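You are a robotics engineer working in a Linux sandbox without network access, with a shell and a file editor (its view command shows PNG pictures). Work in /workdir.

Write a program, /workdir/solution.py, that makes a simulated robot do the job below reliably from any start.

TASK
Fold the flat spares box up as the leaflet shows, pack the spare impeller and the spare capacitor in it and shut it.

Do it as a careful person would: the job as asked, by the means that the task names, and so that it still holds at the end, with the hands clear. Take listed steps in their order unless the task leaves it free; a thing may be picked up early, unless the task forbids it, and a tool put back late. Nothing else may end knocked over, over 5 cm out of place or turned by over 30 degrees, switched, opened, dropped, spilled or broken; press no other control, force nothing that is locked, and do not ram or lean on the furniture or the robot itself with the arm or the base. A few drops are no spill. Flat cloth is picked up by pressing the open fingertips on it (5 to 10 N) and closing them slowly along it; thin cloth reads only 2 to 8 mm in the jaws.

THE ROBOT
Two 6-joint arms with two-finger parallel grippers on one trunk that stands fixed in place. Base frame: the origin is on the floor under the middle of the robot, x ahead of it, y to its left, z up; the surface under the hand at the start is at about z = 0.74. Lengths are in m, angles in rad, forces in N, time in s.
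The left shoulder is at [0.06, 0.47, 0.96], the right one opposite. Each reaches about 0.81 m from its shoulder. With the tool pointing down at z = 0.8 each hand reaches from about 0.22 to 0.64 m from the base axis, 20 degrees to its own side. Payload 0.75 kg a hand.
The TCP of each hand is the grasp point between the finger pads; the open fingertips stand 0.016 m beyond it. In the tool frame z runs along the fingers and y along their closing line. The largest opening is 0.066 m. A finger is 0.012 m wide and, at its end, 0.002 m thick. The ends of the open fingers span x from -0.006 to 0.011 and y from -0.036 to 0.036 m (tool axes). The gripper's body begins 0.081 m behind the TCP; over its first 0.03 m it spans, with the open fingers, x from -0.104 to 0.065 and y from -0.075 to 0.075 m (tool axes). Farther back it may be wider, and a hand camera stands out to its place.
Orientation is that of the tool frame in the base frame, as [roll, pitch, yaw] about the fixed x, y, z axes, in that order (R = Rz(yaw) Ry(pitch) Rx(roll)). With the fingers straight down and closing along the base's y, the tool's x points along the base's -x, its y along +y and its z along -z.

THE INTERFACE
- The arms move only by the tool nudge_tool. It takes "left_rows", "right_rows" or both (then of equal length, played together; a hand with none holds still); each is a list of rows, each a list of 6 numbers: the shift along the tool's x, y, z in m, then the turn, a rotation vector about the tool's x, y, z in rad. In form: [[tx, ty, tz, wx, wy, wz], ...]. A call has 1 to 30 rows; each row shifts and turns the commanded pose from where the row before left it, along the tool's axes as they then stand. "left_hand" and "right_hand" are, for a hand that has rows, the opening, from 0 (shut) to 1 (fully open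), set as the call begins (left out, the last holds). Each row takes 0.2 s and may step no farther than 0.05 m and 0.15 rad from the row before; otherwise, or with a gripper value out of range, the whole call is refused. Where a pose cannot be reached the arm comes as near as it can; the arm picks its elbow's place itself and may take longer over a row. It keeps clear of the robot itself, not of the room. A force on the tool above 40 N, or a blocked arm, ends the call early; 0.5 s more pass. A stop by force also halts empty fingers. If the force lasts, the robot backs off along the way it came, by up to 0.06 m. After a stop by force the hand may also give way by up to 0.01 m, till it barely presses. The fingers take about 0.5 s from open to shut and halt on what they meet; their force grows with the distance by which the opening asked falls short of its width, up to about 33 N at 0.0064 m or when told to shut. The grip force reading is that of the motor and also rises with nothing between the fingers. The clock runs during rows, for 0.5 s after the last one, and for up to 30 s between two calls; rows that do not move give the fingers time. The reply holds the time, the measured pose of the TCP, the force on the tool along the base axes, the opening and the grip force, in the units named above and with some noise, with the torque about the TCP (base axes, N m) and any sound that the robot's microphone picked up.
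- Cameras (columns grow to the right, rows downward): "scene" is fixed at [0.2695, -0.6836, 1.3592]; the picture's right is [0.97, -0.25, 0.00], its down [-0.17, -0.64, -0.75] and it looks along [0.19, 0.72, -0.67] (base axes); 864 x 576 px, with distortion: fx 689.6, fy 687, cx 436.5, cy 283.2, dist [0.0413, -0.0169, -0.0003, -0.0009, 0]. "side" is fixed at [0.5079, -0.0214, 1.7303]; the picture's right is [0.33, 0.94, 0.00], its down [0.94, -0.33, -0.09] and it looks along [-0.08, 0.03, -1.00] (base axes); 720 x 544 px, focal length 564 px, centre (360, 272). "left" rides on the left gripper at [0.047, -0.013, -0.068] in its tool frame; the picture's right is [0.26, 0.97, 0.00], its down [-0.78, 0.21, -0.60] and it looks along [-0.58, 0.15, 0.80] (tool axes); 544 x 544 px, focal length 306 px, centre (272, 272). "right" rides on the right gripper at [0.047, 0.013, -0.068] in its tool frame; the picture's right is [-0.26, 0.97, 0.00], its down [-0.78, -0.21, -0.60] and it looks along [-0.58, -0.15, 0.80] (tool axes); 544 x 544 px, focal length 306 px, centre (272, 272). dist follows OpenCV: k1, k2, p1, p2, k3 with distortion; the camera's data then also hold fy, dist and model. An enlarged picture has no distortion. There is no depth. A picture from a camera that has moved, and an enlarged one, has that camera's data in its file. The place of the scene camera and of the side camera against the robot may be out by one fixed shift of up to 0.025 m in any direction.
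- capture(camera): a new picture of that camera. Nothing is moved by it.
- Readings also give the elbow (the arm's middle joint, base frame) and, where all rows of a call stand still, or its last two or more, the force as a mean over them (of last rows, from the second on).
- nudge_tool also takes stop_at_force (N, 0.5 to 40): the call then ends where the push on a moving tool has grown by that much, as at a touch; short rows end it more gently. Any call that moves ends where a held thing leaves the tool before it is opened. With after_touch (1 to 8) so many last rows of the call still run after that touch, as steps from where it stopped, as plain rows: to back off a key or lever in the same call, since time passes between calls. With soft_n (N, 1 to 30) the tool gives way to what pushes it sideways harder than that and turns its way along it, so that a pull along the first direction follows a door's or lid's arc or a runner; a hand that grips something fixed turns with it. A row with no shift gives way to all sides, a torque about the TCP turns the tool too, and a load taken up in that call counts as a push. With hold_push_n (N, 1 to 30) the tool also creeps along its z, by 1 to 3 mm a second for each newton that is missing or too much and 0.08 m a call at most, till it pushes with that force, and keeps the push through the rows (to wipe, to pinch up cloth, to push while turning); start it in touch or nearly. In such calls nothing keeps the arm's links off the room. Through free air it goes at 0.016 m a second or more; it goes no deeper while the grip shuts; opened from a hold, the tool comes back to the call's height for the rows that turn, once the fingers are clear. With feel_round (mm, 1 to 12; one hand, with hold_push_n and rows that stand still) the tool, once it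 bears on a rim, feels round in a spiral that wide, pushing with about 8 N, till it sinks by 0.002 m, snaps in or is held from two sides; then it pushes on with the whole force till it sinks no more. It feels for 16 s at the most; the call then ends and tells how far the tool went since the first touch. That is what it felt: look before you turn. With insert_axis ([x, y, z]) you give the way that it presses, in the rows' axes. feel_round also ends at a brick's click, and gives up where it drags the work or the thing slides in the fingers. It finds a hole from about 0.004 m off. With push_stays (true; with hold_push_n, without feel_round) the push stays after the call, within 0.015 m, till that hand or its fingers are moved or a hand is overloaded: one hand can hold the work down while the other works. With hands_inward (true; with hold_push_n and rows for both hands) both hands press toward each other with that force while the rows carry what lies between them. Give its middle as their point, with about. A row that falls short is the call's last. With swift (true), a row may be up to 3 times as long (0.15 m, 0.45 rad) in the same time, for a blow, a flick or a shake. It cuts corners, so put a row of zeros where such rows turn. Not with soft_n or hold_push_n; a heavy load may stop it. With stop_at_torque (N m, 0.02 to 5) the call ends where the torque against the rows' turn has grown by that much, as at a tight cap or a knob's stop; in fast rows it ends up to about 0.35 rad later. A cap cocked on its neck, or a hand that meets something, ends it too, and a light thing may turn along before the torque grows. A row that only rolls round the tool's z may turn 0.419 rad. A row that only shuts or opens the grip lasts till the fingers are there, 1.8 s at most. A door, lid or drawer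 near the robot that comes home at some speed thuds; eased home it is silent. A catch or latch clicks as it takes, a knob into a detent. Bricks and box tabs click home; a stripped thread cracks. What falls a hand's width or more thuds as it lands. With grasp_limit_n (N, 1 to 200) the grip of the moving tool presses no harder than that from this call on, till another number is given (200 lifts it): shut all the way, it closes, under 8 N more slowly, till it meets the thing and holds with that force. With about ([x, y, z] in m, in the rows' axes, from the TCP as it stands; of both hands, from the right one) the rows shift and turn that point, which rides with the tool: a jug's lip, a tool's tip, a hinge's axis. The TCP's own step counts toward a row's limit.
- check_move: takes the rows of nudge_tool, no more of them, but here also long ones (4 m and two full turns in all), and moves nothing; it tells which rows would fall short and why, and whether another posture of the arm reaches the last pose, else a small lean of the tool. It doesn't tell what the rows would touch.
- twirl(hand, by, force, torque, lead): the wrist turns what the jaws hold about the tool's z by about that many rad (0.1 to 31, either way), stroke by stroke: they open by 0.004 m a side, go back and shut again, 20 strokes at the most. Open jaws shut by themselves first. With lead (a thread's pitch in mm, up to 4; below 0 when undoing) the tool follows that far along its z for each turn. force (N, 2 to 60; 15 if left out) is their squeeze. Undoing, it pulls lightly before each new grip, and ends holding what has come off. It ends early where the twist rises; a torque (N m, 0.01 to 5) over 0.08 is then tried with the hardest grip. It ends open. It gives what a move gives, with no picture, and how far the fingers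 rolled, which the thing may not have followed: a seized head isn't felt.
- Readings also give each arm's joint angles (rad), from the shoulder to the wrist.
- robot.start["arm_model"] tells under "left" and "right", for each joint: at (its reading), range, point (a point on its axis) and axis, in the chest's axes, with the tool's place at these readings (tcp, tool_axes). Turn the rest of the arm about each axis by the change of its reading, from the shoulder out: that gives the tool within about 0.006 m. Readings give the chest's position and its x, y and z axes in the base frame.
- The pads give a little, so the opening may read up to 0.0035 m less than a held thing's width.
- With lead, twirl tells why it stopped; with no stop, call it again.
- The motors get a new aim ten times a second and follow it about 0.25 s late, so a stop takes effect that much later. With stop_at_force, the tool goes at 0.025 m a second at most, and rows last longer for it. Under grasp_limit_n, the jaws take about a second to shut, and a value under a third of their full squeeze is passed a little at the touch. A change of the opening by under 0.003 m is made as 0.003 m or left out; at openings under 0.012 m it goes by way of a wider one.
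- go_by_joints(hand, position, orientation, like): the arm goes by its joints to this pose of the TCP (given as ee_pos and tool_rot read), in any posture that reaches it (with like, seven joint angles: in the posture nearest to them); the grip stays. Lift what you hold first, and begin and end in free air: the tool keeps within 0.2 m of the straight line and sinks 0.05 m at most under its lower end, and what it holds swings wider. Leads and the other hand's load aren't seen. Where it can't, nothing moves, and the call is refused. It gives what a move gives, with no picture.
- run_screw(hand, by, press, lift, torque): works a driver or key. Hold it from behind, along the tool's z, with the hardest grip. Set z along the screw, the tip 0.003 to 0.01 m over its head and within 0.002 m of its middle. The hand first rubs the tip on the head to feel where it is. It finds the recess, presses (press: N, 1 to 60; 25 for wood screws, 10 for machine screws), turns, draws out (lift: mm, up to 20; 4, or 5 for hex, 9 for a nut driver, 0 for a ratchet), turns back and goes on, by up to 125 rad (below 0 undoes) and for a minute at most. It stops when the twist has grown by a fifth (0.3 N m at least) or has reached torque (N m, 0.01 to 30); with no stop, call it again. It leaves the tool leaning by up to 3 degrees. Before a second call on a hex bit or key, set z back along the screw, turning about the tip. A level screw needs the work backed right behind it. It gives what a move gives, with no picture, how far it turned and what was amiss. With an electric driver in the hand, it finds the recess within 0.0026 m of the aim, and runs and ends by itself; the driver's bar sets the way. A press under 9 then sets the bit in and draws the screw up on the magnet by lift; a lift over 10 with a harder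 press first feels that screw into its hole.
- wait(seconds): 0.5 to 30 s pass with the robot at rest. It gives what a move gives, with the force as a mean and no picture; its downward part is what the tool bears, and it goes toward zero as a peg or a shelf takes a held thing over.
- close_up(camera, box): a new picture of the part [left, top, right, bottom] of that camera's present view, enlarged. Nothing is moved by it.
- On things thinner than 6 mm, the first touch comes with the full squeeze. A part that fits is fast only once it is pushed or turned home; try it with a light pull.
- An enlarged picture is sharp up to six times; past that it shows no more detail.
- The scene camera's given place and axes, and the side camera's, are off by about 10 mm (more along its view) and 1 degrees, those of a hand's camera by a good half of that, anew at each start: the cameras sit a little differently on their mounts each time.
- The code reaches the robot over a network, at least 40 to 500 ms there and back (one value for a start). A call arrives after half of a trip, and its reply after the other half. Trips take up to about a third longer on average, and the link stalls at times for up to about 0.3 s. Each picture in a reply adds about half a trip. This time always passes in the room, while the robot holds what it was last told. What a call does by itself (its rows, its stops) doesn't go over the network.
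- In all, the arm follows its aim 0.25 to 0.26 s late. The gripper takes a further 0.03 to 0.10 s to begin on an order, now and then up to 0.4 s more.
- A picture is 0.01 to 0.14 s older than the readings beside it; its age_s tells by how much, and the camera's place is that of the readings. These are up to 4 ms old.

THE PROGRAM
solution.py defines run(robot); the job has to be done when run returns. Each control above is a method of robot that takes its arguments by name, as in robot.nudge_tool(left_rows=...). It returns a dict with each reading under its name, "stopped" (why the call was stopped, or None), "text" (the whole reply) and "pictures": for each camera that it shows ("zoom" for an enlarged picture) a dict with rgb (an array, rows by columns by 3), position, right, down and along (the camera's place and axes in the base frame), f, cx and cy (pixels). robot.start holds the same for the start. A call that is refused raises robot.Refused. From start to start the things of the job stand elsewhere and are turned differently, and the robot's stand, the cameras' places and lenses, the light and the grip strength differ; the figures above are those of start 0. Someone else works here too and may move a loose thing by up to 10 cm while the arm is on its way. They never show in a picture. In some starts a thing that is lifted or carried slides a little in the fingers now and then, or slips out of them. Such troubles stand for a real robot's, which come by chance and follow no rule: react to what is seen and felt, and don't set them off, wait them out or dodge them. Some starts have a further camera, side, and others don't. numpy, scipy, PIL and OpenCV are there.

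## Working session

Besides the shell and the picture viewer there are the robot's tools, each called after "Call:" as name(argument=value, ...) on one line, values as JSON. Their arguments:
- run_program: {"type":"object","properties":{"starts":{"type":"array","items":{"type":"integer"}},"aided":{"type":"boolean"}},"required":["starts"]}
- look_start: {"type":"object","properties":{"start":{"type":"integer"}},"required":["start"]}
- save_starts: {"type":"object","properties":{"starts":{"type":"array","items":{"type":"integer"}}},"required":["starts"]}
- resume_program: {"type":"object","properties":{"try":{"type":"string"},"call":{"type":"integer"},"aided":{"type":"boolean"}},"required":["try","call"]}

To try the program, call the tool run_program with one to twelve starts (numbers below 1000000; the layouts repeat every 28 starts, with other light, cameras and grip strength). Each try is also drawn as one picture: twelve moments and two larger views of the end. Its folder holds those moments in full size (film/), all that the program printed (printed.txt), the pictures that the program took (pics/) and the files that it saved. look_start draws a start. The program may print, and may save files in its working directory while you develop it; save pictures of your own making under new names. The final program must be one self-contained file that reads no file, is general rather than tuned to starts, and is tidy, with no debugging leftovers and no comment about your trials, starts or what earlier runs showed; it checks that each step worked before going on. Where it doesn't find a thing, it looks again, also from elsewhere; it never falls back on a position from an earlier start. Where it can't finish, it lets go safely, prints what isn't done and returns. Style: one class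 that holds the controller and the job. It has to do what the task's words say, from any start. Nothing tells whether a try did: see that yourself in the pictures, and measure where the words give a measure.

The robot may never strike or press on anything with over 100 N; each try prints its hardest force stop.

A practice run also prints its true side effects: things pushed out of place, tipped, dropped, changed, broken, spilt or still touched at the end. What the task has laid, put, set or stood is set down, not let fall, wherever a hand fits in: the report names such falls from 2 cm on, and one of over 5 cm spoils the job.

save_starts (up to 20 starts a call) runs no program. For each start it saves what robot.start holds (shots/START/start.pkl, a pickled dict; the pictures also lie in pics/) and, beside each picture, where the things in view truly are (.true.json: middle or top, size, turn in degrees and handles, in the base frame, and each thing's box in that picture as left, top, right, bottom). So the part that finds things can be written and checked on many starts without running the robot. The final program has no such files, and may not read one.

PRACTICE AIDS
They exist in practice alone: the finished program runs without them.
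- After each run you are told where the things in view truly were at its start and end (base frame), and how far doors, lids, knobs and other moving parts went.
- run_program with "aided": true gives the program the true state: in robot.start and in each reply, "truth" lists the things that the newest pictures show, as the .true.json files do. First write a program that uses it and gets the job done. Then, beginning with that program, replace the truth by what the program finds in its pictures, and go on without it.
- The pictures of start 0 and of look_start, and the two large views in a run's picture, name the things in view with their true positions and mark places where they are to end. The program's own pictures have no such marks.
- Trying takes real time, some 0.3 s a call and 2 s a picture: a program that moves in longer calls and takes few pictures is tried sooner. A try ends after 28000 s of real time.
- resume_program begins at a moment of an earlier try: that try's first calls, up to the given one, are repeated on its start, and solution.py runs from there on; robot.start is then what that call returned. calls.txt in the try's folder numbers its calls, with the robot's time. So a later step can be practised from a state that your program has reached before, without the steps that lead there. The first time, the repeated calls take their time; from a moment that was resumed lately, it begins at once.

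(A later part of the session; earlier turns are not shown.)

View /workdir/tmp/m.png

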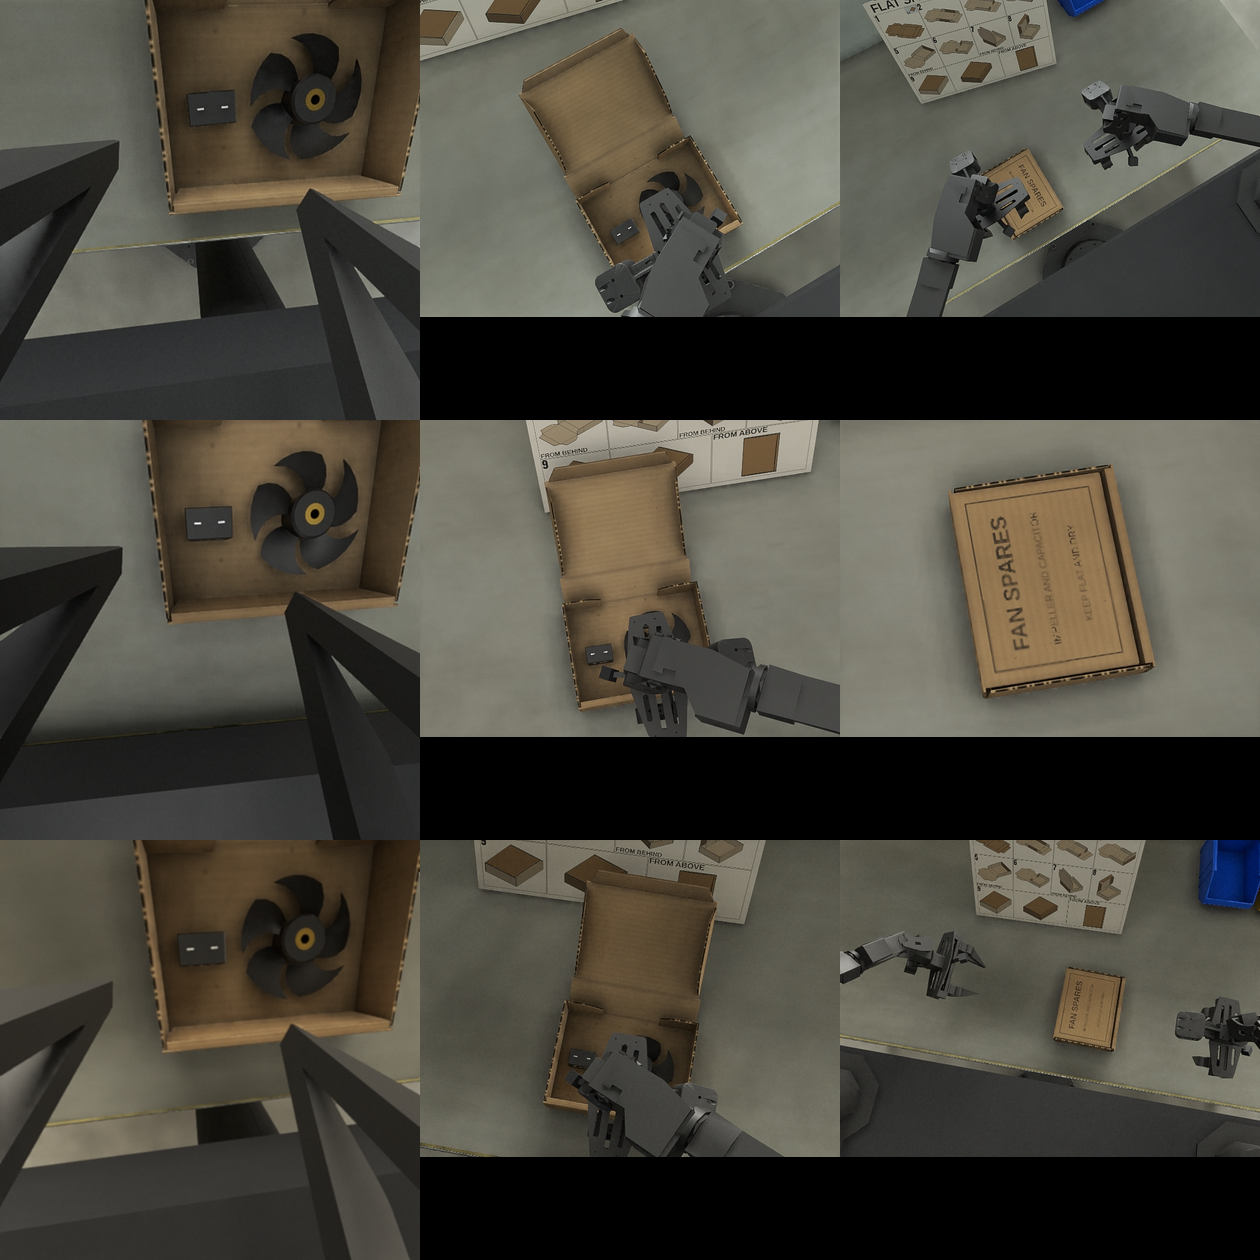

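Call:
run_program(starts=[84,87,88,93,95,96,97,98,99,100,102,103], aided=false)

```text
start 84: the program ran to its end; ended at 980 s after 576 calls; force stops 0; side effects: none; picture: runs/092_start84/film.png
truly, at the start (base frame, m): flat spares box middle [0.456, -0.031, 0.741], turned 10.0 degrees; spare impeller middle [0.522, -0.322, 0.752], turned 36.0 degrees; flat spares box inside top [0.456, -0.029, 0.743], turned 10.0 degrees; spare capacitor middle [0.493, 0.332, 0.752], turned 87.0 degrees; flat spares box lid middle [0.424, 0.161, 0.741], turned to 0.0 degrees (shut 90.0, open 0.0); flat spares box left lid wing middle [0.315, 0.146, 0.741], turned to 0.0 degrees (shut 90.0, open 0.0); flat spares box lid flap middle [0.409, 0.251, 0.741], turned to 0.0 degrees (shut 90.0, open 0.0); flat spares box back wall middle [0.439, 0.068, 0.741], turned to -0.0 degrees (shut 90.0, open 0.0); flat spares box left back ear middle [0.321, 0.047, 0.741], turned to 0.0 degrees (shut 90.0, open 0.0); flat spares box right lid wing middle [0.531, 0.183, 0.741], turned to 0.0 degrees (shut 90.0, open 0.0); flat spares box left front ear middle [0.355, -0.152, 0.741], turned to -0.0 degrees (shut 90.0, open 0.0); flat spares box left side middle [0.338, -0.051, 0.741], turned to 0.0 degrees (shut 90.0, open 0.0); flat spares box right back ear middle [0.558, 0.087, 0.741], turned to 0.0 degrees (shut 90.0, open 0.0); flat spares box front wall middle [0.473, -0.13, 0.741], turned to -0.0 degrees (shut 90.0, open 0.0); flat spares box wall top middle [0.477, -0.157, 0.741], turned to -0.0 degrees (shut 90.0, open 0.0); flat spares box inner wall middle [0.482, -0.183, 0.741], turned to 0.0 degrees (shut 90.0, open 0.0)
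truly, at the end (base frame, m): flat spares box middle [0.397, -0.095, 0.741], turned -1.0 degrees; spare impeller middle [0.431, -0.097, 0.755], turned 35.0 degrees; flat spares box inside top [0.397, -0.093, 0.743], turned -1.0 degrees; spare capacitor middle [0.34, -0.095, 0.755], turned 178.0 degrees; flat spares box wall top middle [0.396, -0.168, 0.789], turned to 86.4 degrees (shut 90.0, open 0.0); flat spares box left front ear middle [0.328, -0.167, 0.765], turned to 89.6 degrees (shut 90.0, open 0.0); flat spares box front wall middle [0.396, -0.172, 0.765], turned to 89.4 degrees (shut 90.0, open 0.0); flat spares box inner wall middle [0.396, -0.164, 0.766], turned to 92.8 degrees (shut 90.0, open 0.0); flat spares box lid flap middle [0.396, -0.16, 0.764], turned to 84.9 degrees (shut 90.0, open 0.0); flat spares box right front ear middle [0.463, -0.169, 0.765], turned to 89.6 degrees (shut 90.0, open 0.0); flat spares box lid middle [0.397, -0.088, 0.786], turned to 94.7 degrees (shut 90.0, open 0.0); flat spares box left side middle [0.3, -0.093, 0.765], turned to 89.6 degrees (shut 90.0, open 0.0); flat spares box left lid wing middle [0.308, -0.089, 0.768], turned to 98.5 degrees (shut 90.0, open 0.0); flat spares box right lid wing middle [0.486, -0.091, 0.768], turned to 98.1 degrees (shut 90.0, open 0.0); flat spares box right side middle [0.493, -0.096, 0.765], turned to 89.6 degrees (shut 90.0, open 0.0); flat spares box left back ear middle [0.328, -0.02, 0.765], turned to 89.4 degrees (shut 90.0, open 0.0)
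truly, parts that move: flat spares box lid turns from 90 (shut) to 0 (open) degrees: 0 at the start, -0.6 to 94.7 on the way, 94.7 at the end; flat spares box left lid wing turns from 90 (shut) to 0 (open) degrees: 0 at the start, 0 to 167.3 on the way, 98.5 at the end; flat spares box lid flap turns from 90 (shut) to 0 (open) degrees: 0 at the start, 0 to 110 on the way, 84.9 at the end; flat spares box back wall turns from 90 (shut) to 0 (open) degrees: -0 at the start, -2.4 to 90.5 on the way, 87.5 at the end; flat spares box left back ear turns from 90 (shut) to 0 (open) degrees: 0 at the start, -63.1 to 159.6 on the way, 89.4 at the end; flat spares box right lid wing turns from 90 (shut) to 0 (open) degrees: 0 at the start, 0 to 169.3 on the way, 98.1 at the end; flat spares box left front ear turns from 90 (shut) to 0 (open) degrees: -0 at the start, -63.2 to 160.3 on the way, 89.6 at the end; flat spares box left side turns from 90 (shut) to 0 (open) degrees: 0 at the start, -0.8 to 155.9 on the way, 89.6 at the end
The box is folded, packed and shut.

start 87: the program ran to its end; ended at 1009 s after 566 calls; force stops 0; side effects: none; picture: runs/092_start87/film.png
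truly, at the start (base frame, m): flat spares box middle [0.381, -0.003, 0.741], turned 12.0 degrees; spare impeller middle [0.453, -0.299, 0.752], turned 33.0 degrees; flat spares box inside top [0.381, -0.001, 0.743], turned 12.0 degrees; spare capacitor middle [0.546, 0.248, 0.752], turned 125.0 degrees; flat spares box inner wall middle [0.414, -0.153, 0.741], turned to 0.0 degrees (shut 90.0, open 0.0); flat spares box wall top middle [0.408, -0.127, 0.741], turned to -0.0 degrees (shut 90.0, open 0.0); flat spares box front wall middle [0.402, -0.101, 0.741], turned to -0.0 degrees (shut 90.0, open 0.0); flat spares box left front ear middle [0.285, -0.128, 0.741], turned to -0.0 degrees (shut 90.0, open 0.0); flat spares box right front ear middle [0.52, -0.077, 0.741], turned to -0.0 degrees (shut 90.0, open 0.0); flat spares box left side middle [0.264, -0.028, 0.741], turned to 0.0 degrees (shut 90.0, open 0.0); flat spares box right side middle [0.499, 0.023, 0.741], turned to 0.0 degrees (shut 90.0, open 0.0); flat spares box back wall middle [0.36, 0.095, 0.741], turned to -0.0 degrees (shut 90.0, open 0.0); flat spares box left back ear middle [0.243, 0.069, 0.741], turned to 0.0 degrees (shut 90.0, open 0.0); flat spares box right back ear middle [0.477, 0.12, 0.741], turned to 0.0 degrees (shut 90.0, open 0.0)
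truly, at the end (base frame, m): flat spares box middle [0.392, -0.087, 0.741], turned 0.0 degrees; spare impeller middle [0.424, -0.087, 0.755], turned 31.0 degrees; flat spares box inside top [0.392, -0.085, 0.743], turned 0.0 degrees; spare capacitor middle [0.335, -0.087, 0.755], turned -180.0 degrees; flat spares box wall top middle [0.391, -0.161, 0.789], turned to 86.6 degrees (shut 90.0, open 0.0); flat spares box left front ear middle [0.324, -0.16, 0.765], turned to 89.6 degrees (shut 90.0, open 0.0); flat spares box front wall middle [0.391, -0.164, 0.765], turned to 89.4 degrees (shut 90.0, open 0.0); flat spares box inner wall middle [0.391, -0.157, 0.766], turned to 92.5 degrees (shut 90.0, open 0.0); flat spares box lid flap middle [0.391, -0.152, 0.765], turned to 85.5 degrees (shut 90.0, open 0.0); flat spares box right front ear middle [0.459, -0.161, 0.765], turned to 89.6 degrees (shut 90.0, open 0.0); flat spares box lid middle [0.392, -0.08, 0.786], turned to 94.2 degrees (shut 90.0, open 0.0); flat spares box left side middle [0.295, -0.087, 0.765], turned to 89.5 degrees (shut 90.0, open 0.0); flat spares box left lid wing middle [0.301, -0.082, 0.768], turned to 94.7 degrees (shut 90.0, open 0.0); flat spares box right lid wing middle [0.48, -0.083, 0.769], turned to 100.4 degrees (shut 90.0, open 0.0); flat spares box right side middle [0.488, -0.087, 0.765], turned to 89.5 degrees (shut 90.0, open 0.0); flat spares box left back ear middle [0.322, -0.013, 0.765], turned to 89.4 degrees (shut 90.0, open 0.0)
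truly, parts that move: flat spares box inner wall turns from 90 (shut) to 0 (open) degrees: 0 at the start, 0 to 109.4 on the way, 92.5 at the end; flat spares box wall top turns from 90 (shut) to 0 (open) degrees: -0 at the start, -0 to 98.8 on the way, 86.6 at the end; flat spares box front wall turns from 90 (shut) to 0 (open) degrees: -0 at the start, -0 to 90.9 on the way, 89.4 at the end; flat spares box left front ear turns from 90 (shut) to 0 (open) degrees: -0 at the start, -68.6 to 159.5 on the way, 89.6 at the end; flat spares box right front ear turns from 90 (shut) to 0 (open) degrees: -0 at the start, -73.5 to 157.4 on the way, 89.6 at the end; flat spares box left side turns from 90 (shut) to 0 (open) degrees: 0 at the start, -0.9 to 157.7 on the way, 89.5 at the end; flat spares box right side turns from 90 (shut) to 0 (open) degrees: 0 at the start, -1.4 to 159.3 on the way, 89.5 at the end; flat spares box back wall turns from 90 (shut) to 0 (open) degrees: -0 at the start, -3.1 to 90.5 on the way, 87.5 at the end
The box is folded, packed and shut.

start 88: the program ran to its end; ended at 1338 s after 640 calls; force stops 0; side effects: none; picture: runs/092_start88/film.png
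truly, at the start (base frame, m): flat spares box middle [0.402, 0.002, 0.741], turned 33.0 degrees; spare impeller middle [0.652, -0.211, 0.752], turned -87.0 degrees; flat spares box inside top [0.401, 0.003, 0.743], turned 33.0 degrees; spare capacitor middle [0.52, 0.293, 0.752], turned 132.0 degrees; flat spares box right lid wing middle [0.385, 0.228, 0.741], turned to 0.0 degrees (shut 90.0, open 0.0); flat spares box right back ear middle [0.448, 0.151, 0.741], turned to 0.0 degrees (shut 90.0, open 0.0); flat spares box lid middle [0.295, 0.165, 0.741], turned to -0.0 degrees (shut 90.0, open 0.0); flat spares box back wall middle [0.347, 0.086, 0.741], turned to -0.0 degrees (shut 90.0, open 0.0); flat spares box lid flap middle [0.245, 0.241, 0.741], turned to 0.0 degrees (shut 90.0, open 0.0); flat spares box right side middle [0.503, 0.068, 0.741], turned to 0.0 degrees (shut 90.0, open 0.0); flat spares box left lid wing middle [0.202, 0.107, 0.741], turned to 0.0 degrees (shut 90.0, open 0.0); flat spares box left back ear middle [0.247, 0.019, 0.741], turned to 0.0 degrees (shut 90.0, open 0.0); flat spares box left side middle [0.302, -0.064, 0.741], turned to 0.0 degrees (shut 90.0, open 0.0); flat spares box right front ear middle [0.559, -0.018, 0.741], turned to -0.0 degrees (shut 90.0, open 0.0); flat spares box front wall middle [0.458, -0.082, 0.741], turned to -0.0 degrees (shut 90.0, open 0.0); flat spares box wall top middle [0.472, -0.104, 0.741], turned to -0.0 degrees (shut 90.0, open 0.0)
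truly, at the end (base frame, m): flat spares box middle [0.388, -0.092, 0.741], turned -1.0 degrees; spare impeller middle [0.42, -0.089, 0.755], turned 56.0 degrees; flat spares box inside top [0.388, -0.091, 0.743], turned -1.0 degrees; spare capacitor middle [0.332, -0.093, 0.755], turned 179.0 degrees; flat spares box wall top middle [0.387, -0.166, 0.789], turned to 86.5 degrees (shut 90.0, open 0.0); flat spares box left front ear middle [0.319, -0.165, 0.765], turned to 89.6 degrees (shut 90.0, open 0.0); flat spares box front wall middle [0.387, -0.169, 0.765], turned to 89.4 degrees (shut 90.0, open 0.0); flat spares box inner wall middle [0.387, -0.162, 0.766], turned to 93.7 degrees (shut 90.0, open 0.0); flat spares box lid flap middle [0.387, -0.158, 0.765], turned to 84.2 degrees (shut 90.0, open 0.0); flat spares box right front ear middle [0.454, -0.167, 0.765], turned to 89.6 degrees (shut 90.0, open 0.0); flat spares box lid middle [0.388, -0.085, 0.786], turned to 94.2 degrees (shut 90.0, open 0.0); flat spares box left side middle [0.292, -0.091, 0.765], turned to 89.5 degrees (shut 90.0, open 0.0); flat spares box left lid wing middle [0.298, -0.086, 0.768], turned to 94.8 degrees (shut 90.0, open 0.0); flat spares box right lid wing middle [0.477, -0.089, 0.769], turned to 100.7 degrees (shut 90.0, open 0.0); flat spares box right side middle [0.485, -0.094, 0.765], turned to 89.5 degrees (shut 90.0, open 0.0); flat spares box left back ear middle [0.319, -0.018, 0.765], turned to 89.4 degrees (shut 90.0, open 0.0)
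truly, parts that move: flat spares box right lid wing turns from 90 (shut) to 0 (open) degrees: 0 at the start, 0 to 172 on the way, 100.7 at the end; flat spares box right back ear turns from 90 (shut) to 0 (open) degrees: 0 at the start, -69.8 to 158.7 on the way, 89.4 at the end; flat spares box lid turns from 90 (shut) to 0 (open) degrees: -0 at the start, -1.1 to 94.2 on the way, 94.2 at the end; flat spares box back wall turns from 90 (shut) to 0 (open) degrees: -0 at the start, -2.5 to 90.6 on the way, 87.5 at the end; flat spares box lid flap turns from 90 (shut) to 0 (open) degrees: 0 at the start, 0 to 108.4 on the way, 84.2 at the end; flat spares box right side turns from 90 (shut) to 0 (open) degrees: 0 at the start, -0.1 to 158.1 on the way, 89.5 at the end; flat spares box left lid wing turns from 90 (shut) to 0 (open) degrees: 0 at the start, 0 to 162.9 on the way, 94.8 at the end; flat spares box left back ear turns from 90 (shut) to 0 (open) degrees: 0 at the start, -58.5 to 158.8 on the way, 89.4 at the end
The box is folded, packed and shut.

start 93: the program ran to its end; ended at 1071 s after 652 calls; force stops 0; side effects: none; picture: runs/092_start93/film.png
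truly, at the start (base frame, m): flat spares box middle [0.43, 0.058, 0.741], turned -11.0 degrees; spare impeller middle [0.461, -0.271, 0.752], turned 53.0 degrees; flat spares box inside top [0.431, 0.059, 0.743], turned -11.0 degrees; spare capacitor middle [0.647, 0.339, 0.752], turned 23.0 degrees; flat spares box inner wall middle [0.4, -0.093, 0.741], turned to 0.0 degrees (shut 90.0, open 0.0); flat spares box left lid wing middle [0.362, 0.274, 0.741], turned to 0.0 degrees (shut 90.0, open 0.0); flat spares box wall top middle [0.405, -0.067, 0.741], turned to -0.0 degrees (shut 90.0, open 0.0); flat spares box left back ear middle [0.333, 0.179, 0.741], turned to 0.0 degrees (shut 90.0, open 0.0); flat spares box front wall middle [0.411, -0.041, 0.741], turned to -0.0 degrees (shut 90.0, open 0.0); flat spares box left front ear middle [0.293, -0.019, 0.741], turned to -0.0 degrees (shut 90.0, open 0.0); flat spares box lid middle [0.469, 0.249, 0.741], turned to 0.0 degrees (shut 90.0, open 0.0); flat spares box back wall middle [0.45, 0.156, 0.741], turned to -0.0 degrees (shut 90.0, open 0.0); flat spares box lid flap middle [0.487, 0.338, 0.741], turned to 0.0 degrees (shut 90.0, open 0.0); flat spares box left side middle [0.313, 0.081, 0.741], turned to 0.0 degrees (shut 90.0, open 0.0); flat spares box right front ear middle [0.528, -0.066, 0.741], turned to -0.0 degrees (shut 90.0, open 0.0); flat spares box right lid wing middle [0.577, 0.23, 0.741], turned to 0.0 degrees (shut 90.0, open 0.0)
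truly, at the end (base frame, m): flat spares box middle [0.393, -0.086, 0.741], turned 0.0 degrees; flat spares box inside top [0.393, -0.084, 0.743], turned 0.0 degrees; flat spares box wall top middle [0.393, -0.159, 0.789], turned to 87.5 degrees (shut 90.0, open 0.0); flat spares box left front ear middle [0.326, -0.159, 0.765], turned to 89.6 degrees (shut 90.0, open 0.0); flat spares box front wall middle [0.393, -0.163, 0.765], turned to 89.4 degrees (shut 90.0, open 0.0); flat spares box inner wall middle [0.393, -0.156, 0.766], turned to 92.6 degrees (shut 90.0, open 0.0); flat spares box lid flap middle [0.393, -0.152, 0.765], turned to 84.3 degrees (shut 90.0, open 0.0); flat spares box lid middle [0.393, -0.079, 0.786], turned to 94.3 degrees (shut 90.0, open 0.0); flat spares box left side middle [0.297, -0.086, 0.765], turned to 89.7 degrees (shut 90.0, open 0.0); flat spares box left lid wing middle [0.303, -0.081, 0.768], turned to 96.7 degrees (shut 90.0, open 0.0); flat spares box right lid wing middle [0.483, -0.081, 0.768], turned to 98.5 degrees (shut 90.0, open 0.0); flat spares box right side middle [0.49, -0.086, 0.765], turned to 89.5 degrees (shut 90.0, open 0.0); flat spares box left back ear middle [0.323, -0.013, 0.765], turned to 89.4 degrees (shut 90.0, open 0.0); flat spares box back wall middle [0.393, -0.008, 0.765], turned to 87.5 degrees (shut 90.0, open 0.0); flat spares box right back ear middle [0.464, -0.012, 0.765], turned to 89.4 degrees (shut 90.0, open 0.0)
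truly, parts that move: flat spares box inner wall turns from 90 (shut) to 0 (open) degrees: 0 at the start, 0 to 109.6 on the way, 92.6 at the end; flat spares box left lid wing turns from 90 (shut) to 0 (open) degrees: 0 at the start, 0 to 165.5 on the way, 96.7 at the end; flat spares box wall top turns from 90 (shut) to 0 (open) degrees: -0 at the start, -0 to 98.7 on the way, 87.5 at the end; flat spares box left back ear turns from 90 (shut) to 0 (open) degrees: 0 at the start, -61.1 to 159.8 on the way, 89.4 at the end; flat spares box front wall turns from 90 (shut) to 0 (open) degrees: -0 at the start, -0.1 to 90.7 on the way, 89.4 at the end; flat spares box left front ear turns from 90 (shut) to 0 (open) degrees: -0 at the start, -61.1 to 159.7 on the way, 89.6 at the end; flat spares box lid turns from 90 (shut) to 0 (open) degrees: 0 at the start, -0.6 to 94.3 on the way, 94.3 at the end; flat spares box back wall turns from 90 (shut) to 0 (open) degrees: -0 at the start, -1.2 to 90.5 on the way, 87.5 at the end
The box is folded, packed and shut.

start 95: the program ran to its end; ended at 1087 s after 632 calls; force stops 0; side effects: none; picture: runs/092_start95/film.png
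truly, at the start (base frame, m): flat spares box middle [0.429, 0.008, 0.741], turned 33.0 degrees; spare impeller middle [0.508, -0.303, 0.752], turned -179.0 degrees; flat spares box inside top [0.428, 0.009, 0.743], turned 33.0 degrees; spare capacitor middle [0.515, 0.335, 0.752], turned 176.0 degrees; flat spares box lid middle [0.324, 0.172, 0.741], turned to -0.0 degrees (shut 90.0, open 0.0); flat spares box back wall middle [0.375, 0.092, 0.741], turned to -0.0 degrees (shut 90.0, open 0.0); flat spares box left side middle [0.328, -0.057, 0.741], turned to 0.0 degrees (shut 90.0, open 0.0); flat spares box left lid wing middle [0.23, 0.116, 0.741], turned to 0.0 degrees (shut 90.0, open 0.0); flat spares box left back ear middle [0.275, 0.027, 0.741], turned to 0.0 degrees (shut 90.0, open 0.0); flat spares box lid flap middle [0.276, 0.248, 0.741], turned to 0.0 degrees (shut 90.0, open 0.0); flat spares box left front ear middle [0.383, -0.143, 0.741], turned to -0.0 degrees (shut 90.0, open 0.0); flat spares box right lid wing middle [0.415, 0.234, 0.741], turned to 0.0 degrees (shut 90.0, open 0.0); flat spares box right back ear middle [0.477, 0.156, 0.741], turned to 0.0 degrees (shut 90.0, open 0.0); flat spares box front wall middle [0.483, -0.077, 0.741], turned to -0.0 degrees (shut 90.0, open 0.0); flat spares box right side middle [0.531, 0.072, 0.741], turned to 0.0 degrees (shut 90.0, open 0.0); flat spares box wall top middle [0.498, -0.1, 0.741], turned to -0.0 degrees (shut 90.0, open 0.0)
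truly, at the end (base frame, m): flat spares box middle [0.388, -0.093, 0.741], turned -1.0 degrees; spare impeller middle [0.413, -0.093, 0.755], turned -178.0 degrees; flat spares box inside top [0.388, -0.091, 0.743], turned -1.0 degrees; spare capacitor middle [0.328, -0.091, 0.755], turned 176.0 degrees; flat spares box wall top middle [0.386, -0.166, 0.789], turned to 84.4 degrees (shut 90.0, open 0.0); flat spares box left front ear middle [0.319, -0.165, 0.765], turned to 89.6 degrees (shut 90.0, open 0.0); flat spares box front wall middle [0.386, -0.17, 0.765], turned to 89.4 degrees (shut 90.0, open 0.0); flat spares box inner wall middle [0.386, -0.162, 0.766], turned to 94.7 degrees (shut 90.0, open 0.0); flat spares box lid flap middle [0.387, -0.158, 0.764], turned to 85.1 degrees (shut 90.0, open 0.0); flat spares box right front ear middle [0.454, -0.168, 0.765], turned to 89.6 degrees (shut 90.0, open 0.0); flat spares box lid middle [0.388, -0.086, 0.786], turned to 94.6 degrees (shut 90.0, open 0.0); flat spares box left side middle [0.291, -0.091, 0.765], turned to 89.6 degrees (shut 90.0, open 0.0); flat spares box left lid wing middle [0.298, -0.086, 0.768], turned to 95.2 degrees (shut 90.0, open 0.0); flat spares box right lid wing middle [0.477, -0.09, 0.768], turned to 100.1 degrees (shut 90.0, open 0.0); flat spares box right side middle [0.485, -0.095, 0.765], turned to 89.6 degrees (shut 90.0, open 0.0); flat spares box left back ear middle [0.319, -0.018, 0.765], turned to 89.4 degrees (shut 90.0, open 0.0)
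truly, parts that move: flat spares box lid turns from 90 (shut) to 0 (open) degrees: -0 at the start, -0.9 to 94.6 on the way, 94.6 at the end; flat spares box back wall turns from 90 (shut) to 0 (open) degrees: -0 at the start, -0.9 to 90.5 on the way, 87.5 at the end; flat spares box left side turns from 90 (shut) to 0 (open) degrees: 0 at the start, -0.8 to 155.3 on the way, 89.6 at the end; flat spares box left lid wing turns from 90 (shut) to 0 (open) degrees: 0 at the start, 0 to 164.3 on the way, 95.2 at the end; flat spares box left back ear turns from 90 (shut) to 0 (open) degrees: 0 at the start, -61.2 to 158.2 on the way, 89.4 at the end; flat spares box lid flap turns from 90 (shut) to 0 (open) degrees: 0 at the start, 0 to 113.3 on the way, 85.1 at the end; flat spares box left front ear turns from 90 (shut) to 0 (open) degrees: -0 at the start, -61.2 to 159.2 on the way, 89.6 at the end; flat spares box right lid wing turns from 90 (shut) to 0 (open) degrees: 0 at the start, 0 to 172 on the way, 100.1 at the end
The box is folded, packed and shut.

start 96: the program ran to its end; ended at 1125 s after 582 calls; force stops 0; side effects: none; picture: runs/092_start96/film.png
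truly, at the start (base frame, m): flat spares box middle [0.423, 0.078, 0.741], turned 3.0 degrees; spare impeller middle [0.4, -0.296, 0.752], turned -11.0 degrees; flat spares box inside top [0.423, 0.08, 0.743], turned 3.0 degrees; spare capacitor middle [0.664, 0.337, 0.752], turned 168.0 degrees; flat spares box left front ear middle [0.308, -0.03, 0.741], turned to -0.0 degrees (shut 90.0, open 0.0); flat spares box inner wall middle [0.431, -0.075, 0.741], turned to 0.0 degrees (shut 90.0, open 0.0); flat spares box wall top middle [0.429, -0.049, 0.741], turned to -0.0 degrees (shut 90.0, open 0.0); flat spares box front wall middle [0.428, -0.022, 0.741], turned to -0.0 degrees (shut 90.0, open 0.0); flat spares box left side middle [0.303, 0.072, 0.741], turned to 0.0 degrees (shut 90.0, open 0.0); flat spares box right front ear middle [0.548, -0.018, 0.741], turned to -0.0 degrees (shut 90.0, open 0.0); flat spares box right side middle [0.543, 0.084, 0.741], turned to 0.0 degrees (shut 90.0, open 0.0); flat spares box left back ear middle [0.298, 0.171, 0.741], turned to 0.0 degrees (shut 90.0, open 0.0); flat spares box back wall middle [0.418, 0.178, 0.741], turned to -0.0 degrees (shut 90.0, open 0.0); flat spares box right back ear middle [0.538, 0.184, 0.741], turned to 0.0 degrees (shut 90.0, open 0.0); flat spares box left lid wing middle [0.303, 0.27, 0.741], turned to 0.0 degrees (shut 90.0, open 0.0); flat spares box lid middle [0.413, 0.273, 0.741], turned to 0.0 degrees (shut 90.0, open 0.0)
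truly, at the end (base frame, m): flat spares box middle [0.4, -0.087, 0.741], turned -1.0 degrees; spare impeller middle [0.429, -0.087, 0.755], turned -12.0 degrees; flat spares box inside top [0.4, -0.085, 0.743], turned -1.0 degrees; spare capacitor middle [0.344, -0.087, 0.755], turned 179.0 degrees; flat spares box wall top middle [0.398, -0.161, 0.789], turned to 85.6 degrees (shut 90.0, open 0.0); flat spares box front wall middle [0.398, -0.164, 0.765], turned to 89.4 degrees (shut 90.0, open 0.0); flat spares box inner wall middle [0.399, -0.157, 0.766], turned to 93.5 degrees (shut 90.0, open 0.0); flat spares box lid flap middle [0.399, -0.152, 0.765], turned to 85.4 degrees (shut 90.0, open 0.0); flat spares box lid middle [0.4, -0.08, 0.786], turned to 94.2 degrees (shut 90.0, open 0.0); flat spares box left side middle [0.303, -0.086, 0.765], turned to 89.7 degrees (shut 90.0, open 0.0); flat spares box left lid wing middle [0.31, -0.081, 0.768], turned to 96.4 degrees (shut 90.0, open 0.0); flat spares box right lid wing middle [0.488, -0.084, 0.769], turned to 100.3 degrees (shut 90.0, open 0.0); flat spares box right side middle [0.496, -0.089, 0.765], turned to 89.5 degrees (shut 90.0, open 0.0); flat spares box left back ear middle [0.33, -0.013, 0.765], turned to 89.4 degrees (shut 90.0, open 0.0); flat spares box back wall middle [0.401, -0.01, 0.765], turned to 87.5 degrees (shut 90.0, open 0.0); flat spares box right back ear middle [0.471, -0.015, 0.765], turned to 89.4 degrees (shut 90.0, open 0.0)
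truly, parts that move: flat spares box left front ear turns from 90 (shut) to 0 (open) degrees: -0 at the start, -62.3 to 159.9 on the way, 89.6 at the end; flat spares box inner wall turns from 90 (shut) to 0 (open) degrees: 0 at the start, 0 to 109.4 on the way, 93.5 at the end; flat spares box wall top turns from 90 (shut) to 0 (open) degrees: -0 at the start, -0 to 98.7 on the way, 85.6 at the end; flat spares box front wall turns from 90 (shut) to 0 (open) degrees: -0 at the start, -0 to 90.8 on the way, 89.4 at the end; flat spares box left side turns from 90 (shut) to 0 (open) degrees: 0 at the start, -1 to 155.7 on the way, 89.7 at the end; flat spares box right front ear turns from 90 (shut) to 0 (open) degrees: -0 at the start, -69 to 158.2 on the way, 89.6 at the end; flat spares box right side turns from 90 (shut) to 0 (open) degrees: 0 at the start, -1.3 to 157.8 on the way, 89.5 at the end; flat spares box left back ear turns from 90 (shut) to 0 (open) degrees: 0 at the start, -62.2 to 158.9 on the way, 89.4 at the end
The box is folded, packed and shut.

start 97: the program ran to its end; ended at 1055 s after 678 calls; force stops 0; side effects: none; picture: runs/092_start97/film.png
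truly, at the start (base frame, m): flat spares box middle [0.474, -0.15, 0.741], turned 3.0 degrees; spare impeller middle [0.522, -0.433, 0.752], turned 25.0 degrees; flat spares box inside top [0.473, -0.149, 0.743], turned 3.0 degrees; spare capacitor middle [0.535, 0.262, 0.752], turned 174.0 degrees; flat spares box left front ear middle [0.358, -0.258, 0.741], turned to -0.0 degrees (shut 90.0, open 0.0); flat spares box wall top middle [0.479, -0.278, 0.741], turned to -0.0 degrees (shut 90.0, open 0.0); flat spares box front wall middle [0.478, -0.251, 0.741], turned to -0.0 degrees (shut 90.0, open 0.0); flat spares box inner wall middle [0.48, -0.304, 0.741], turned to 0.0 degrees (shut 90.0, open 0.0); flat spares box left side middle [0.353, -0.156, 0.741], turned to 0.0 degrees (shut 90.0, open 0.0); flat spares box right front ear middle [0.598, -0.248, 0.741], turned to -0.0 degrees (shut 90.0, open 0.0); flat spares box left lid wing middle [0.355, 0.043, 0.741], turned to 0.0 degrees (shut 90.0, open 0.0); flat spares box left back ear middle [0.349, -0.056, 0.741], turned to 0.0 degrees (shut 90.0, open 0.0); flat spares box back wall middle [0.469, -0.05, 0.741], turned to -0.0 degrees (shut 90.0, open 0.0); flat spares box right side middle [0.594, -0.145, 0.741], turned to 0.0 degrees (shut 90.0, open 0.0); flat spares box lid middle [0.465, 0.045, 0.741], turned to 0.0 degrees (shut 90.0, open 0.0); flat spares box lid flap middle [0.461, 0.135, 0.741], turned to 0.0 degrees (shut 90.0, open 0.0)
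truly, at the end (base frame, m): flat spares box middle [0.394, -0.085, 0.741], turned -1.0 degrees; spare impeller middle [0.422, -0.088, 0.755], turned 25.0 degrees; flat spares box inside top [0.394, -0.083, 0.743], turned -1.0 degrees; flat spares box wall top middle [0.393, -0.158, 0.789], turned to 86.2 degrees (shut 90.0, open 0.0); flat spares box left front ear middle [0.325, -0.157, 0.765], turned to 89.6 degrees (shut 90.0, open 0.0); flat spares box front wall middle [0.393, -0.161, 0.765], turned to 89.4 degrees (shut 90.0, open 0.0); flat spares box inner wall middle [0.393, -0.154, 0.766], turned to 92.9 degrees (shut 90.0, open 0.0); flat spares box lid flap middle [0.393, -0.15, 0.766], turned to 85.7 degrees (shut 90.0, open 0.0); flat spares box right front ear middle [0.46, -0.159, 0.765], turned to 89.6 degrees (shut 90.0, open 0.0); flat spares box lid middle [0.394, -0.078, 0.787], turned to 94.0 degrees (shut 90.0, open 0.0); flat spares box left side middle [0.297, -0.083, 0.765], turned to 89.5 degrees (shut 90.0, open 0.0); flat spares box left lid wing middle [0.303, -0.079, 0.769], turned to 95.5 degrees (shut 90.0, open 0.0); flat spares box right lid wing middle [0.483, -0.081, 0.769], turned to 97.8 degrees (shut 90.0, open 0.0); flat spares box right side middle [0.49, -0.086, 0.765], turned to 89.4 degrees (shut 90.0, open 0.0); flat spares box left back ear middle [0.324, -0.01, 0.765], turned to 89.4 degrees (shut 90.0, open 0.0); flat spares box back wall middle [0.395, -0.007, 0.765], turned to 87.4 degrees (shut 90.0, open 0.0)
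truly, parts that move: flat spares box left front ear turns from 90 (shut) to 0 (open) degrees: -0 at the start, -65.4 to 160 on the way, 89.6 at the end; flat spares box wall top turns from 90 (shut) to 0 (open) degrees: -0 at the start, -0 to 98.7 on the way, 86.2 at the end; flat spares box front wall turns from 90 (shut) to 0 (open) degrees: -0 at the start, -0.2 to 90.7 on the way, 89.4 at the end; flat spares box inner wall turns from 90 (shut) to 0 (open) degrees: 0 at the start, 0 to 109.8 on the way, 92.9 at the end; flat spares box left side turns from 90 (shut) to 0 (open) degrees: 0 at the start, -0.4 to 156.7 on the way, 89.5 at the end; flat spares box right front ear turns from 90 (shut) to 0 (open) degrees: -0 at the start, -75.4 to 158.7 on the way, 89.6 at the end; flat spares box left lid wing turns from 90 (shut) to 0 (open) degrees: 0 at the start, 0 to 162.9 on the way, 95.5 at the end; flat spares box left back ear turns from 90 (shut) to 0 (open) degrees: 0 at the start, -65.3 to 160.2 on the way, 89.4 at the end
The box is folded, packed and shut.

start 98: the program ran to its end; ended at 998 s after 592 calls; force stops 0; side effects: none; picture: runs/092_start98/film.png
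truly, at the start (base frame, m): flat spares box middle [0.406, -0.073, 0.741], turned -20.0 degrees; spare impeller middle [0.558, -0.319, 0.752], turned -172.0 degrees; flat spares box inside top [0.407, -0.071, 0.743], turned -20.0 degrees; spare capacitor middle [0.512, 0.358, 0.752], turned 88.0 degrees; flat spares box left back ear middle [0.328, 0.063, 0.741], turned to 0.0 degrees (shut 90.0, open 0.0); flat spares box left lid wing middle [0.372, 0.152, 0.741], turned to 0.0 degrees (shut 90.0, open 0.0); flat spares box back wall middle [0.441, 0.022, 0.741], turned to -0.0 degrees (shut 90.0, open 0.0); flat spares box lid middle [0.474, 0.111, 0.741], turned to 0.0 degrees (shut 90.0, open 0.0); flat spares box left side middle [0.294, -0.031, 0.741], turned to 0.0 degrees (shut 90.0, open 0.0); flat spares box lid flap middle [0.505, 0.196, 0.741], turned to 0.0 degrees (shut 90.0, open 0.0); flat spares box right lid wing middle [0.578, 0.075, 0.741], turned to 0.0 degrees (shut 90.0, open 0.0); flat spares box left front ear middle [0.258, -0.127, 0.741], turned to -0.0 degrees (shut 90.0, open 0.0); flat spares box right back ear middle [0.553, -0.021, 0.741], turned to 0.0 degrees (shut 90.0, open 0.0); flat spares box front wall middle [0.371, -0.167, 0.741], turned to -0.0 degrees (shut 90.0, open 0.0); flat spares box right side middle [0.519, -0.114, 0.741], turned to 0.0 degrees (shut 90.0, open 0.0); flat spares box wall top middle [0.362, -0.192, 0.741], turned to -0.0 degrees (shut 90.0, open 0.0)
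truly, at the end (base frame, m): flat spares box middle [0.395, -0.086, 0.741], turned -2.0 degrees; spare impeller middle [0.426, -0.084, 0.755], turned -167.0 degrees; flat spares box inside top [0.395, -0.084, 0.743], turned -2.0 degrees; spare capacitor middle [0.338, -0.082, 0.755], turned 175.0 degrees; flat spares box wall top middle [0.392, -0.159, 0.789], turned to 84.3 degrees (shut 90.0, open 0.0); flat spares box left front ear middle [0.325, -0.157, 0.765], turned to 89.6 degrees (shut 90.0, open 0.0); flat spares box front wall middle [0.392, -0.163, 0.765], turned to 89.4 degrees (shut 90.0, open 0.0); flat spares box inner wall middle [0.393, -0.156, 0.766], turned to 94.8 degrees (shut 90.0, open 0.0); flat spares box lid flap middle [0.393, -0.151, 0.766], turned to 85.7 degrees (shut 90.0, open 0.0); flat spares box right front ear middle [0.46, -0.162, 0.765], turned to 89.6 degrees (shut 90.0, open 0.0); flat spares box lid middle [0.395, -0.079, 0.787], turned to 94.0 degrees (shut 90.0, open 0.0); flat spares box left side middle [0.298, -0.083, 0.765], turned to 89.6 degrees (shut 90.0, open 0.0); flat spares box left lid wing middle [0.305, -0.078, 0.769], turned to 95.2 degrees (shut 90.0, open 0.0); flat spares box right lid wing middle [0.484, -0.085, 0.769], turned to 98.7 degrees (shut 90.0, open 0.0); flat spares box right side middle [0.492, -0.089, 0.765], turned to 89.4 degrees (shut 90.0, open 0.0); flat spares box left back ear middle [0.327, -0.01, 0.765], turned to 89.4 degrees (shut 90.0, open 0.0)
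truly, parts that move: flat spares box left back ear turns from 90 (shut) to 0 (open) degrees: 0 at the start, -59.4 to 160.1 on the way, 89.4 at the end; flat spares box left lid wing turns from 90 (shut) to 0 (open) degrees: 0 at the start, 0 to 163 on the way, 95.2 at the end; flat spares box back wall turns from 90 (shut) to 0 (open) degrees: -0 at the start, -1.5 to 90.5 on the way, 87.4 at the end; flat spares box lid turns from 90 (shut) to 0 (open) degrees: 0 at the start, -0.7 to 94 on the way, 94 at the end; flat spares box left side turns from 90 (shut) to 0 (open) degrees: 0 at the start, -1.1 to 154.8 on the way, 89.6 at the end; flat spares box lid flap turns from 90 (shut) to 0 (open) degrees: 0 at the start, 0 to 113.1 on the way, 85.7 at the end; flat spares box right lid wing turns from 90 (shut) to 0 (open) degrees: 0 at the start, 0 to 170.1 on the way, 98.7 at the end; flat spares box left front ear turns from 90 (shut) to 0 (open) degrees: -0 at the start, -59.4 to 160.3 on the way, 89.6 at the end
The box is folded, packed and shut.

start 99: the program ran to its end; ended at 933 s after 562 calls; force stops 0; side effects: none; picture: runs/092_start99/film.png
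truly, at the start (base frame, m): flat spares box middle [0.385, -0.11, 0.741], turned 168.0 degrees; spare impeller middle [0.486, -0.492, 0.752], turned 178.0 degrees; flat spares box inside top [0.384, -0.112, 0.743], turned 168.0 degrees; spare capacitor middle [0.587, 0.236, 0.752], turned 134.0 degrees; flat spares box left lid wing middle [0.451, -0.327, 0.741], turned to 0.0 degrees (shut 90.0, open 0.0); flat spares box right front ear middle [0.288, 0.015, 0.741], turned to -0.0 degrees (shut 90.0, open 0.0); flat spares box lid flap middle [0.325, -0.39, 0.741], turned to 0.0 degrees (shut 90.0, open 0.0); flat spares box lid middle [0.344, -0.301, 0.741], turned to -0.0 degrees (shut 90.0, open 0.0); flat spares box left back ear middle [0.481, -0.232, 0.741], turned to 0.0 degrees (shut 90.0, open 0.0); flat spares box wall top middle [0.411, 0.014, 0.741], turned to -0.0 degrees (shut 90.0, open 0.0); flat spares box right side middle [0.267, -0.085, 0.741], turned to -0.0 degrees (shut 90.0, open 0.0); flat spares box inner wall middle [0.416, 0.04, 0.741], turned to 0.0 degrees (shut 90.0, open 0.0); flat spares box front wall middle [0.405, -0.012, 0.741], turned to -0.0 degrees (shut 90.0, open 0.0); flat spares box back wall middle [0.364, -0.208, 0.741], turned to -0.0 degrees (shut 90.0, open 0.0); flat spares box right lid wing middle [0.236, -0.281, 0.741], turned to 0.0 degrees (shut 90.0, open 0.0); flat spares box right back ear middle [0.247, -0.183, 0.741], turned to 0.0 degrees (shut 90.0, open 0.0)
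truly, at the end (base frame, m): flat spares box middle [0.395, 0.095, 0.741], turned -179.0 degrees; spare impeller middle [0.367, 0.096, 0.755], turned 175.0 degrees; flat spares box inside top [0.395, 0.093, 0.743], turned -179.0 degrees; spare capacitor middle [0.453, 0.099, 0.755], turned 1.0 degrees; flat spares box wall top middle [0.393, 0.168, 0.789], turned to 85.5 degrees (shut 90.0, open 0.0); flat spares box right front ear middle [0.326, 0.167, 0.765], turned to 89.6 degrees (shut 90.0, open 0.0); flat spares box front wall middle [0.393, 0.171, 0.765], turned to 89.4 degrees (shut 90.0, open 0.0); flat spares box inner wall middle [0.393, 0.164, 0.766], turned to 93.8 degrees (shut 90.0, open 0.0); flat spares box lid flap middle [0.394, 0.16, 0.765], turned to 85.0 degrees (shut 90.0, open 0.0); flat spares box left front ear middle [0.461, 0.169, 0.765], turned to 89.6 degrees (shut 90.0, open 0.0); flat spares box lid middle [0.395, 0.088, 0.786], turned to 94.3 degrees (shut 90.0, open 0.0); flat spares box right side middle [0.298, 0.093, 0.765], turned to 89.7 degrees (shut 90.0, open 0.0); flat spares box right lid wing middle [0.304, 0.089, 0.768], turned to 94.5 degrees (shut 90.0, open 0.0); flat spares box left lid wing middle [0.484, 0.091, 0.768], turned to 99.7 degrees (shut 90.0, open 0.0); flat spares box left side middle [0.491, 0.096, 0.765], turned to 89.5 degrees (shut 90.0, open 0.0); flat spares box right back ear middle [0.326, 0.02, 0.765], turned to 89.4 degrees (shut 90.0, open 0.0)
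truly, parts that move: flat spares box left lid wing turns from 90 (shut) to 0 (open) degrees: 0 at the start, 0 to 172 on the way, 99.7 at the end; flat spares box right front ear turns from 90 (shut) to 0 (open) degrees: -0 at the start, -62.3 to 159.5 on the way, 89.6 at the end; flat spares box lid flap turns from 90 (shut) to 0 (open) degrees: 0 at the start, 0 to 109.7 on the way, 85 at the end; flat spares box lid turns from 90 (shut) to 0 (open) degrees: -0 at the start, -0.6 to 94.3 on the way, 94.3 at the end; flat spares box left back ear turns from 90 (shut) to 0 (open) degrees: 0 at the start, -68.8 to 158.3 on the way, 89.4 at the end; flat spares box wall top turns from 90 (shut) to 0 (open) degrees: -0 at the start, -0 to 98.6 on the way, 85.5 at the end; flat spares box right side turns from 90 (shut) to 0 (open) degrees: -0 at the start, -0.7 to 155.7 on the way, 89.7 at the end; flat spares box inner wall turns from 90 (shut) to 0 (open) degrees: 0 at the start, 0 to 109.9 on the way, 93.8 at the end
The box is folded, packed and shut.

start 100: the program ran to its end; ended at 1822 s after 947 calls; force stops 1, the hardest at 48 N; side effects: none; picture: runs/092_start100/film.png
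truly, at the start (base frame, m): flat spares box middle [0.416, 0.01, 0.741], turned 3.0 degrees; spare impeller middle [0.376, -0.29, 0.752], turned 26.0 degrees; flat spares box inside top [0.416, 0.012, 0.743], turned 3.0 degrees; spare capacitor middle [0.625, 0.237, 0.752], turned -154.0 degrees; flat spares box inner wall middle [0.425, -0.143, 0.741], turned to 0.0 degrees (shut 90.0, open 0.0); flat spares box wall top middle [0.424, -0.117, 0.741], turned to -0.0 degrees (shut 90.0, open 0.0); flat spares box front wall middle [0.422, -0.09, 0.741], turned to -0.0 degrees (shut 90.0, open 0.0); flat spares box left front ear middle [0.302, -0.099, 0.741], turned to -0.0 degrees (shut 90.0, open 0.0); flat spares box left lid wing middle [0.294, 0.201, 0.741], turned to 0.0 degrees (shut 90.0, open 0.0); flat spares box left back ear middle [0.29, 0.102, 0.741], turned to 0.0 degrees (shut 90.0, open 0.0); flat spares box lid middle [0.404, 0.205, 0.741], turned to 0.0 degrees (shut 90.0, open 0.0); flat spares box back wall middle [0.41, 0.11, 0.741], turned to -0.0 degrees (shut 90.0, open 0.0); flat spares box right front ear middle [0.542, -0.085, 0.741], turned to -0.0 degrees (shut 90.0, open 0.0); flat spares box left side middle [0.296, 0.003, 0.741], turned to 0.0 degrees (shut 90.0, open 0.0); flat spares box lid flap middle [0.399, 0.295, 0.741], turned to 0.0 degrees (shut 90.0, open 0.0); flat spares box right lid wing middle [0.514, 0.215, 0.741], turned to 0.0 degrees (shut 90.0, open 0.0)
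truly, at the end (base frame, m): flat spares box middle [0.389, -0.129, 0.741], turned -1.0 degrees; spare impeller middle [0.418, -0.12, 0.755], turned 26.0 degrees; flat spares box inside top [0.389, -0.127, 0.743], turned -1.0 degrees; spare capacitor middle [0.367, -0.065, 0.755], turned -1.0 degrees; flat spares box wall top middle [0.388, -0.203, 0.789], turned to 84.2 degrees (shut 90.0, open 0.0); flat spares box left front ear middle [0.32, -0.202, 0.765], turned to 89.6 degrees (shut 90.0, open 0.0); flat spares box front wall middle [0.387, -0.206, 0.765], turned to 89.4 degrees (shut 90.0, open 0.0); flat spares box inner wall middle [0.388, -0.199, 0.766], turned to 94.9 degrees (shut 90.0, open 0.0); flat spares box left side middle [0.292, -0.128, 0.765], turned to 89.1 degrees (shut 90.0, open 0.0); flat spares box right side middle [0.486, -0.131, 0.765], turned to 89.0 degrees (shut 90.0, open 0.0); flat spares box lid flap middle [0.391, 0.007, 0.922], turned to 77.6 degrees (shut 90.0, open 0.0); flat spares box left lid wing middle [0.294, -0.013, 0.853], turned to 77.3 degrees (shut 90.0, open 0.0); flat spares box left back ear middle [0.319, -0.056, 0.765], turned to 91.5 degrees (shut 90.0, open 0.0); flat spares box lid middle [0.391, 0.001, 0.845], turned to 23.3 degrees (shut 90.0, open 0.0); flat spares box right back ear middle [0.46, -0.058, 0.765], turned to 91.1 degrees (shut 90.0, open 0.0); flat spares box back wall middle [0.39, -0.037, 0.759], turned to 48.3 degrees (shut 90.0, open 0.0)
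truly, parts that move: flat spares box inner wall turns from 90 (shut) to 0 (open) degrees: 0 at the start, 0 to 109.4 on the way, 94.9 at the end; flat spares box wall top turns from 90 (shut) to 0 (open) degrees: -0 at the start, -0 to 98.8 on the way, 84.2 at the end; flat spares box front wall turns from 90 (shut) to 0 (open) degrees: -0 at the start, -0 to 90.8 on the way, 89.4 at the end; flat spares box left front ear turns from 90 (shut) to 0 (open) degrees: -0 at the start, -62.9 to 160.6 on the way, 89.6 at the end; flat spares box left lid wing turns from 90 (shut) to 0 (open) degrees: 0 at the start, 0 to 163.5 on the way, 77.3 at the end; flat spares box left back ear turns from 90 (shut) to 0 (open) degrees: 0 at the start, -62.8 to 159.3 on the way, 91.5 at the end; flat spares box lid turns from 90 (shut) to 0 (open) degrees: 0 at the start, -2.6 to 45.1 on the way, 23.3 at the end; flat spares box back wall turns from 90 (shut) to 0 (open) degrees: -0 at the start, -1.5 to 91.2 on the way, 48.3 at the end
Stopped: the lid would not stay shut. Not done: shutting the lid.

start 102: the program ran to its end; ended at 969 s after 606 calls; force stops 0; side effects: none; picture: runs/092_start102/film.png
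truly, at the start (base frame, m): flat spares box middle [0.453, -0.005, 0.741], turned 5.0 degrees; spare impeller middle [0.452, -0.366, 0.752], turned 33.0 degrees; flat spares box inside top [0.452, -0.003, 0.743], turned 5.0 degrees; spare capacitor middle [0.416, 0.372, 0.752], turned 90.0 degrees; flat spares box left back ear middle [0.324, 0.083, 0.741], turned to 0.0 degrees (shut 90.0, open 0.0); flat spares box left lid wing middle [0.325, 0.182, 0.741], turned to 0.0 degrees (shut 90.0, open 0.0); flat spares box back wall middle [0.443, 0.095, 0.741], turned to -0.0 degrees (shut 90.0, open 0.0); flat spares box lid middle [0.435, 0.189, 0.741], turned to 0.0 degrees (shut 90.0, open 0.0); flat spares box left side middle [0.333, -0.016, 0.741], turned to 0.0 degrees (shut 90.0, open 0.0); flat spares box left front ear middle [0.343, -0.118, 0.741], turned to -0.0 degrees (shut 90.0, open 0.0); flat spares box lid flap middle [0.426, 0.279, 0.741], turned to 0.0 degrees (shut 90.0, open 0.0); flat spares box wall top middle [0.464, -0.132, 0.741], turned to -0.0 degrees (shut 90.0, open 0.0); flat spares box inner wall middle [0.467, -0.158, 0.741], turned to 0.0 degrees (shut 90.0, open 0.0); flat spares box front wall middle [0.462, -0.105, 0.741], turned to -0.0 degrees (shut 90.0, open 0.0); flat spares box right lid wing middle [0.544, 0.202, 0.741], turned to 0.0 degrees (shut 90.0, open 0.0); flat spares box right back ear middle [0.563, 0.105, 0.741], turned to 0.0 degrees (shut 90.0, open 0.0)
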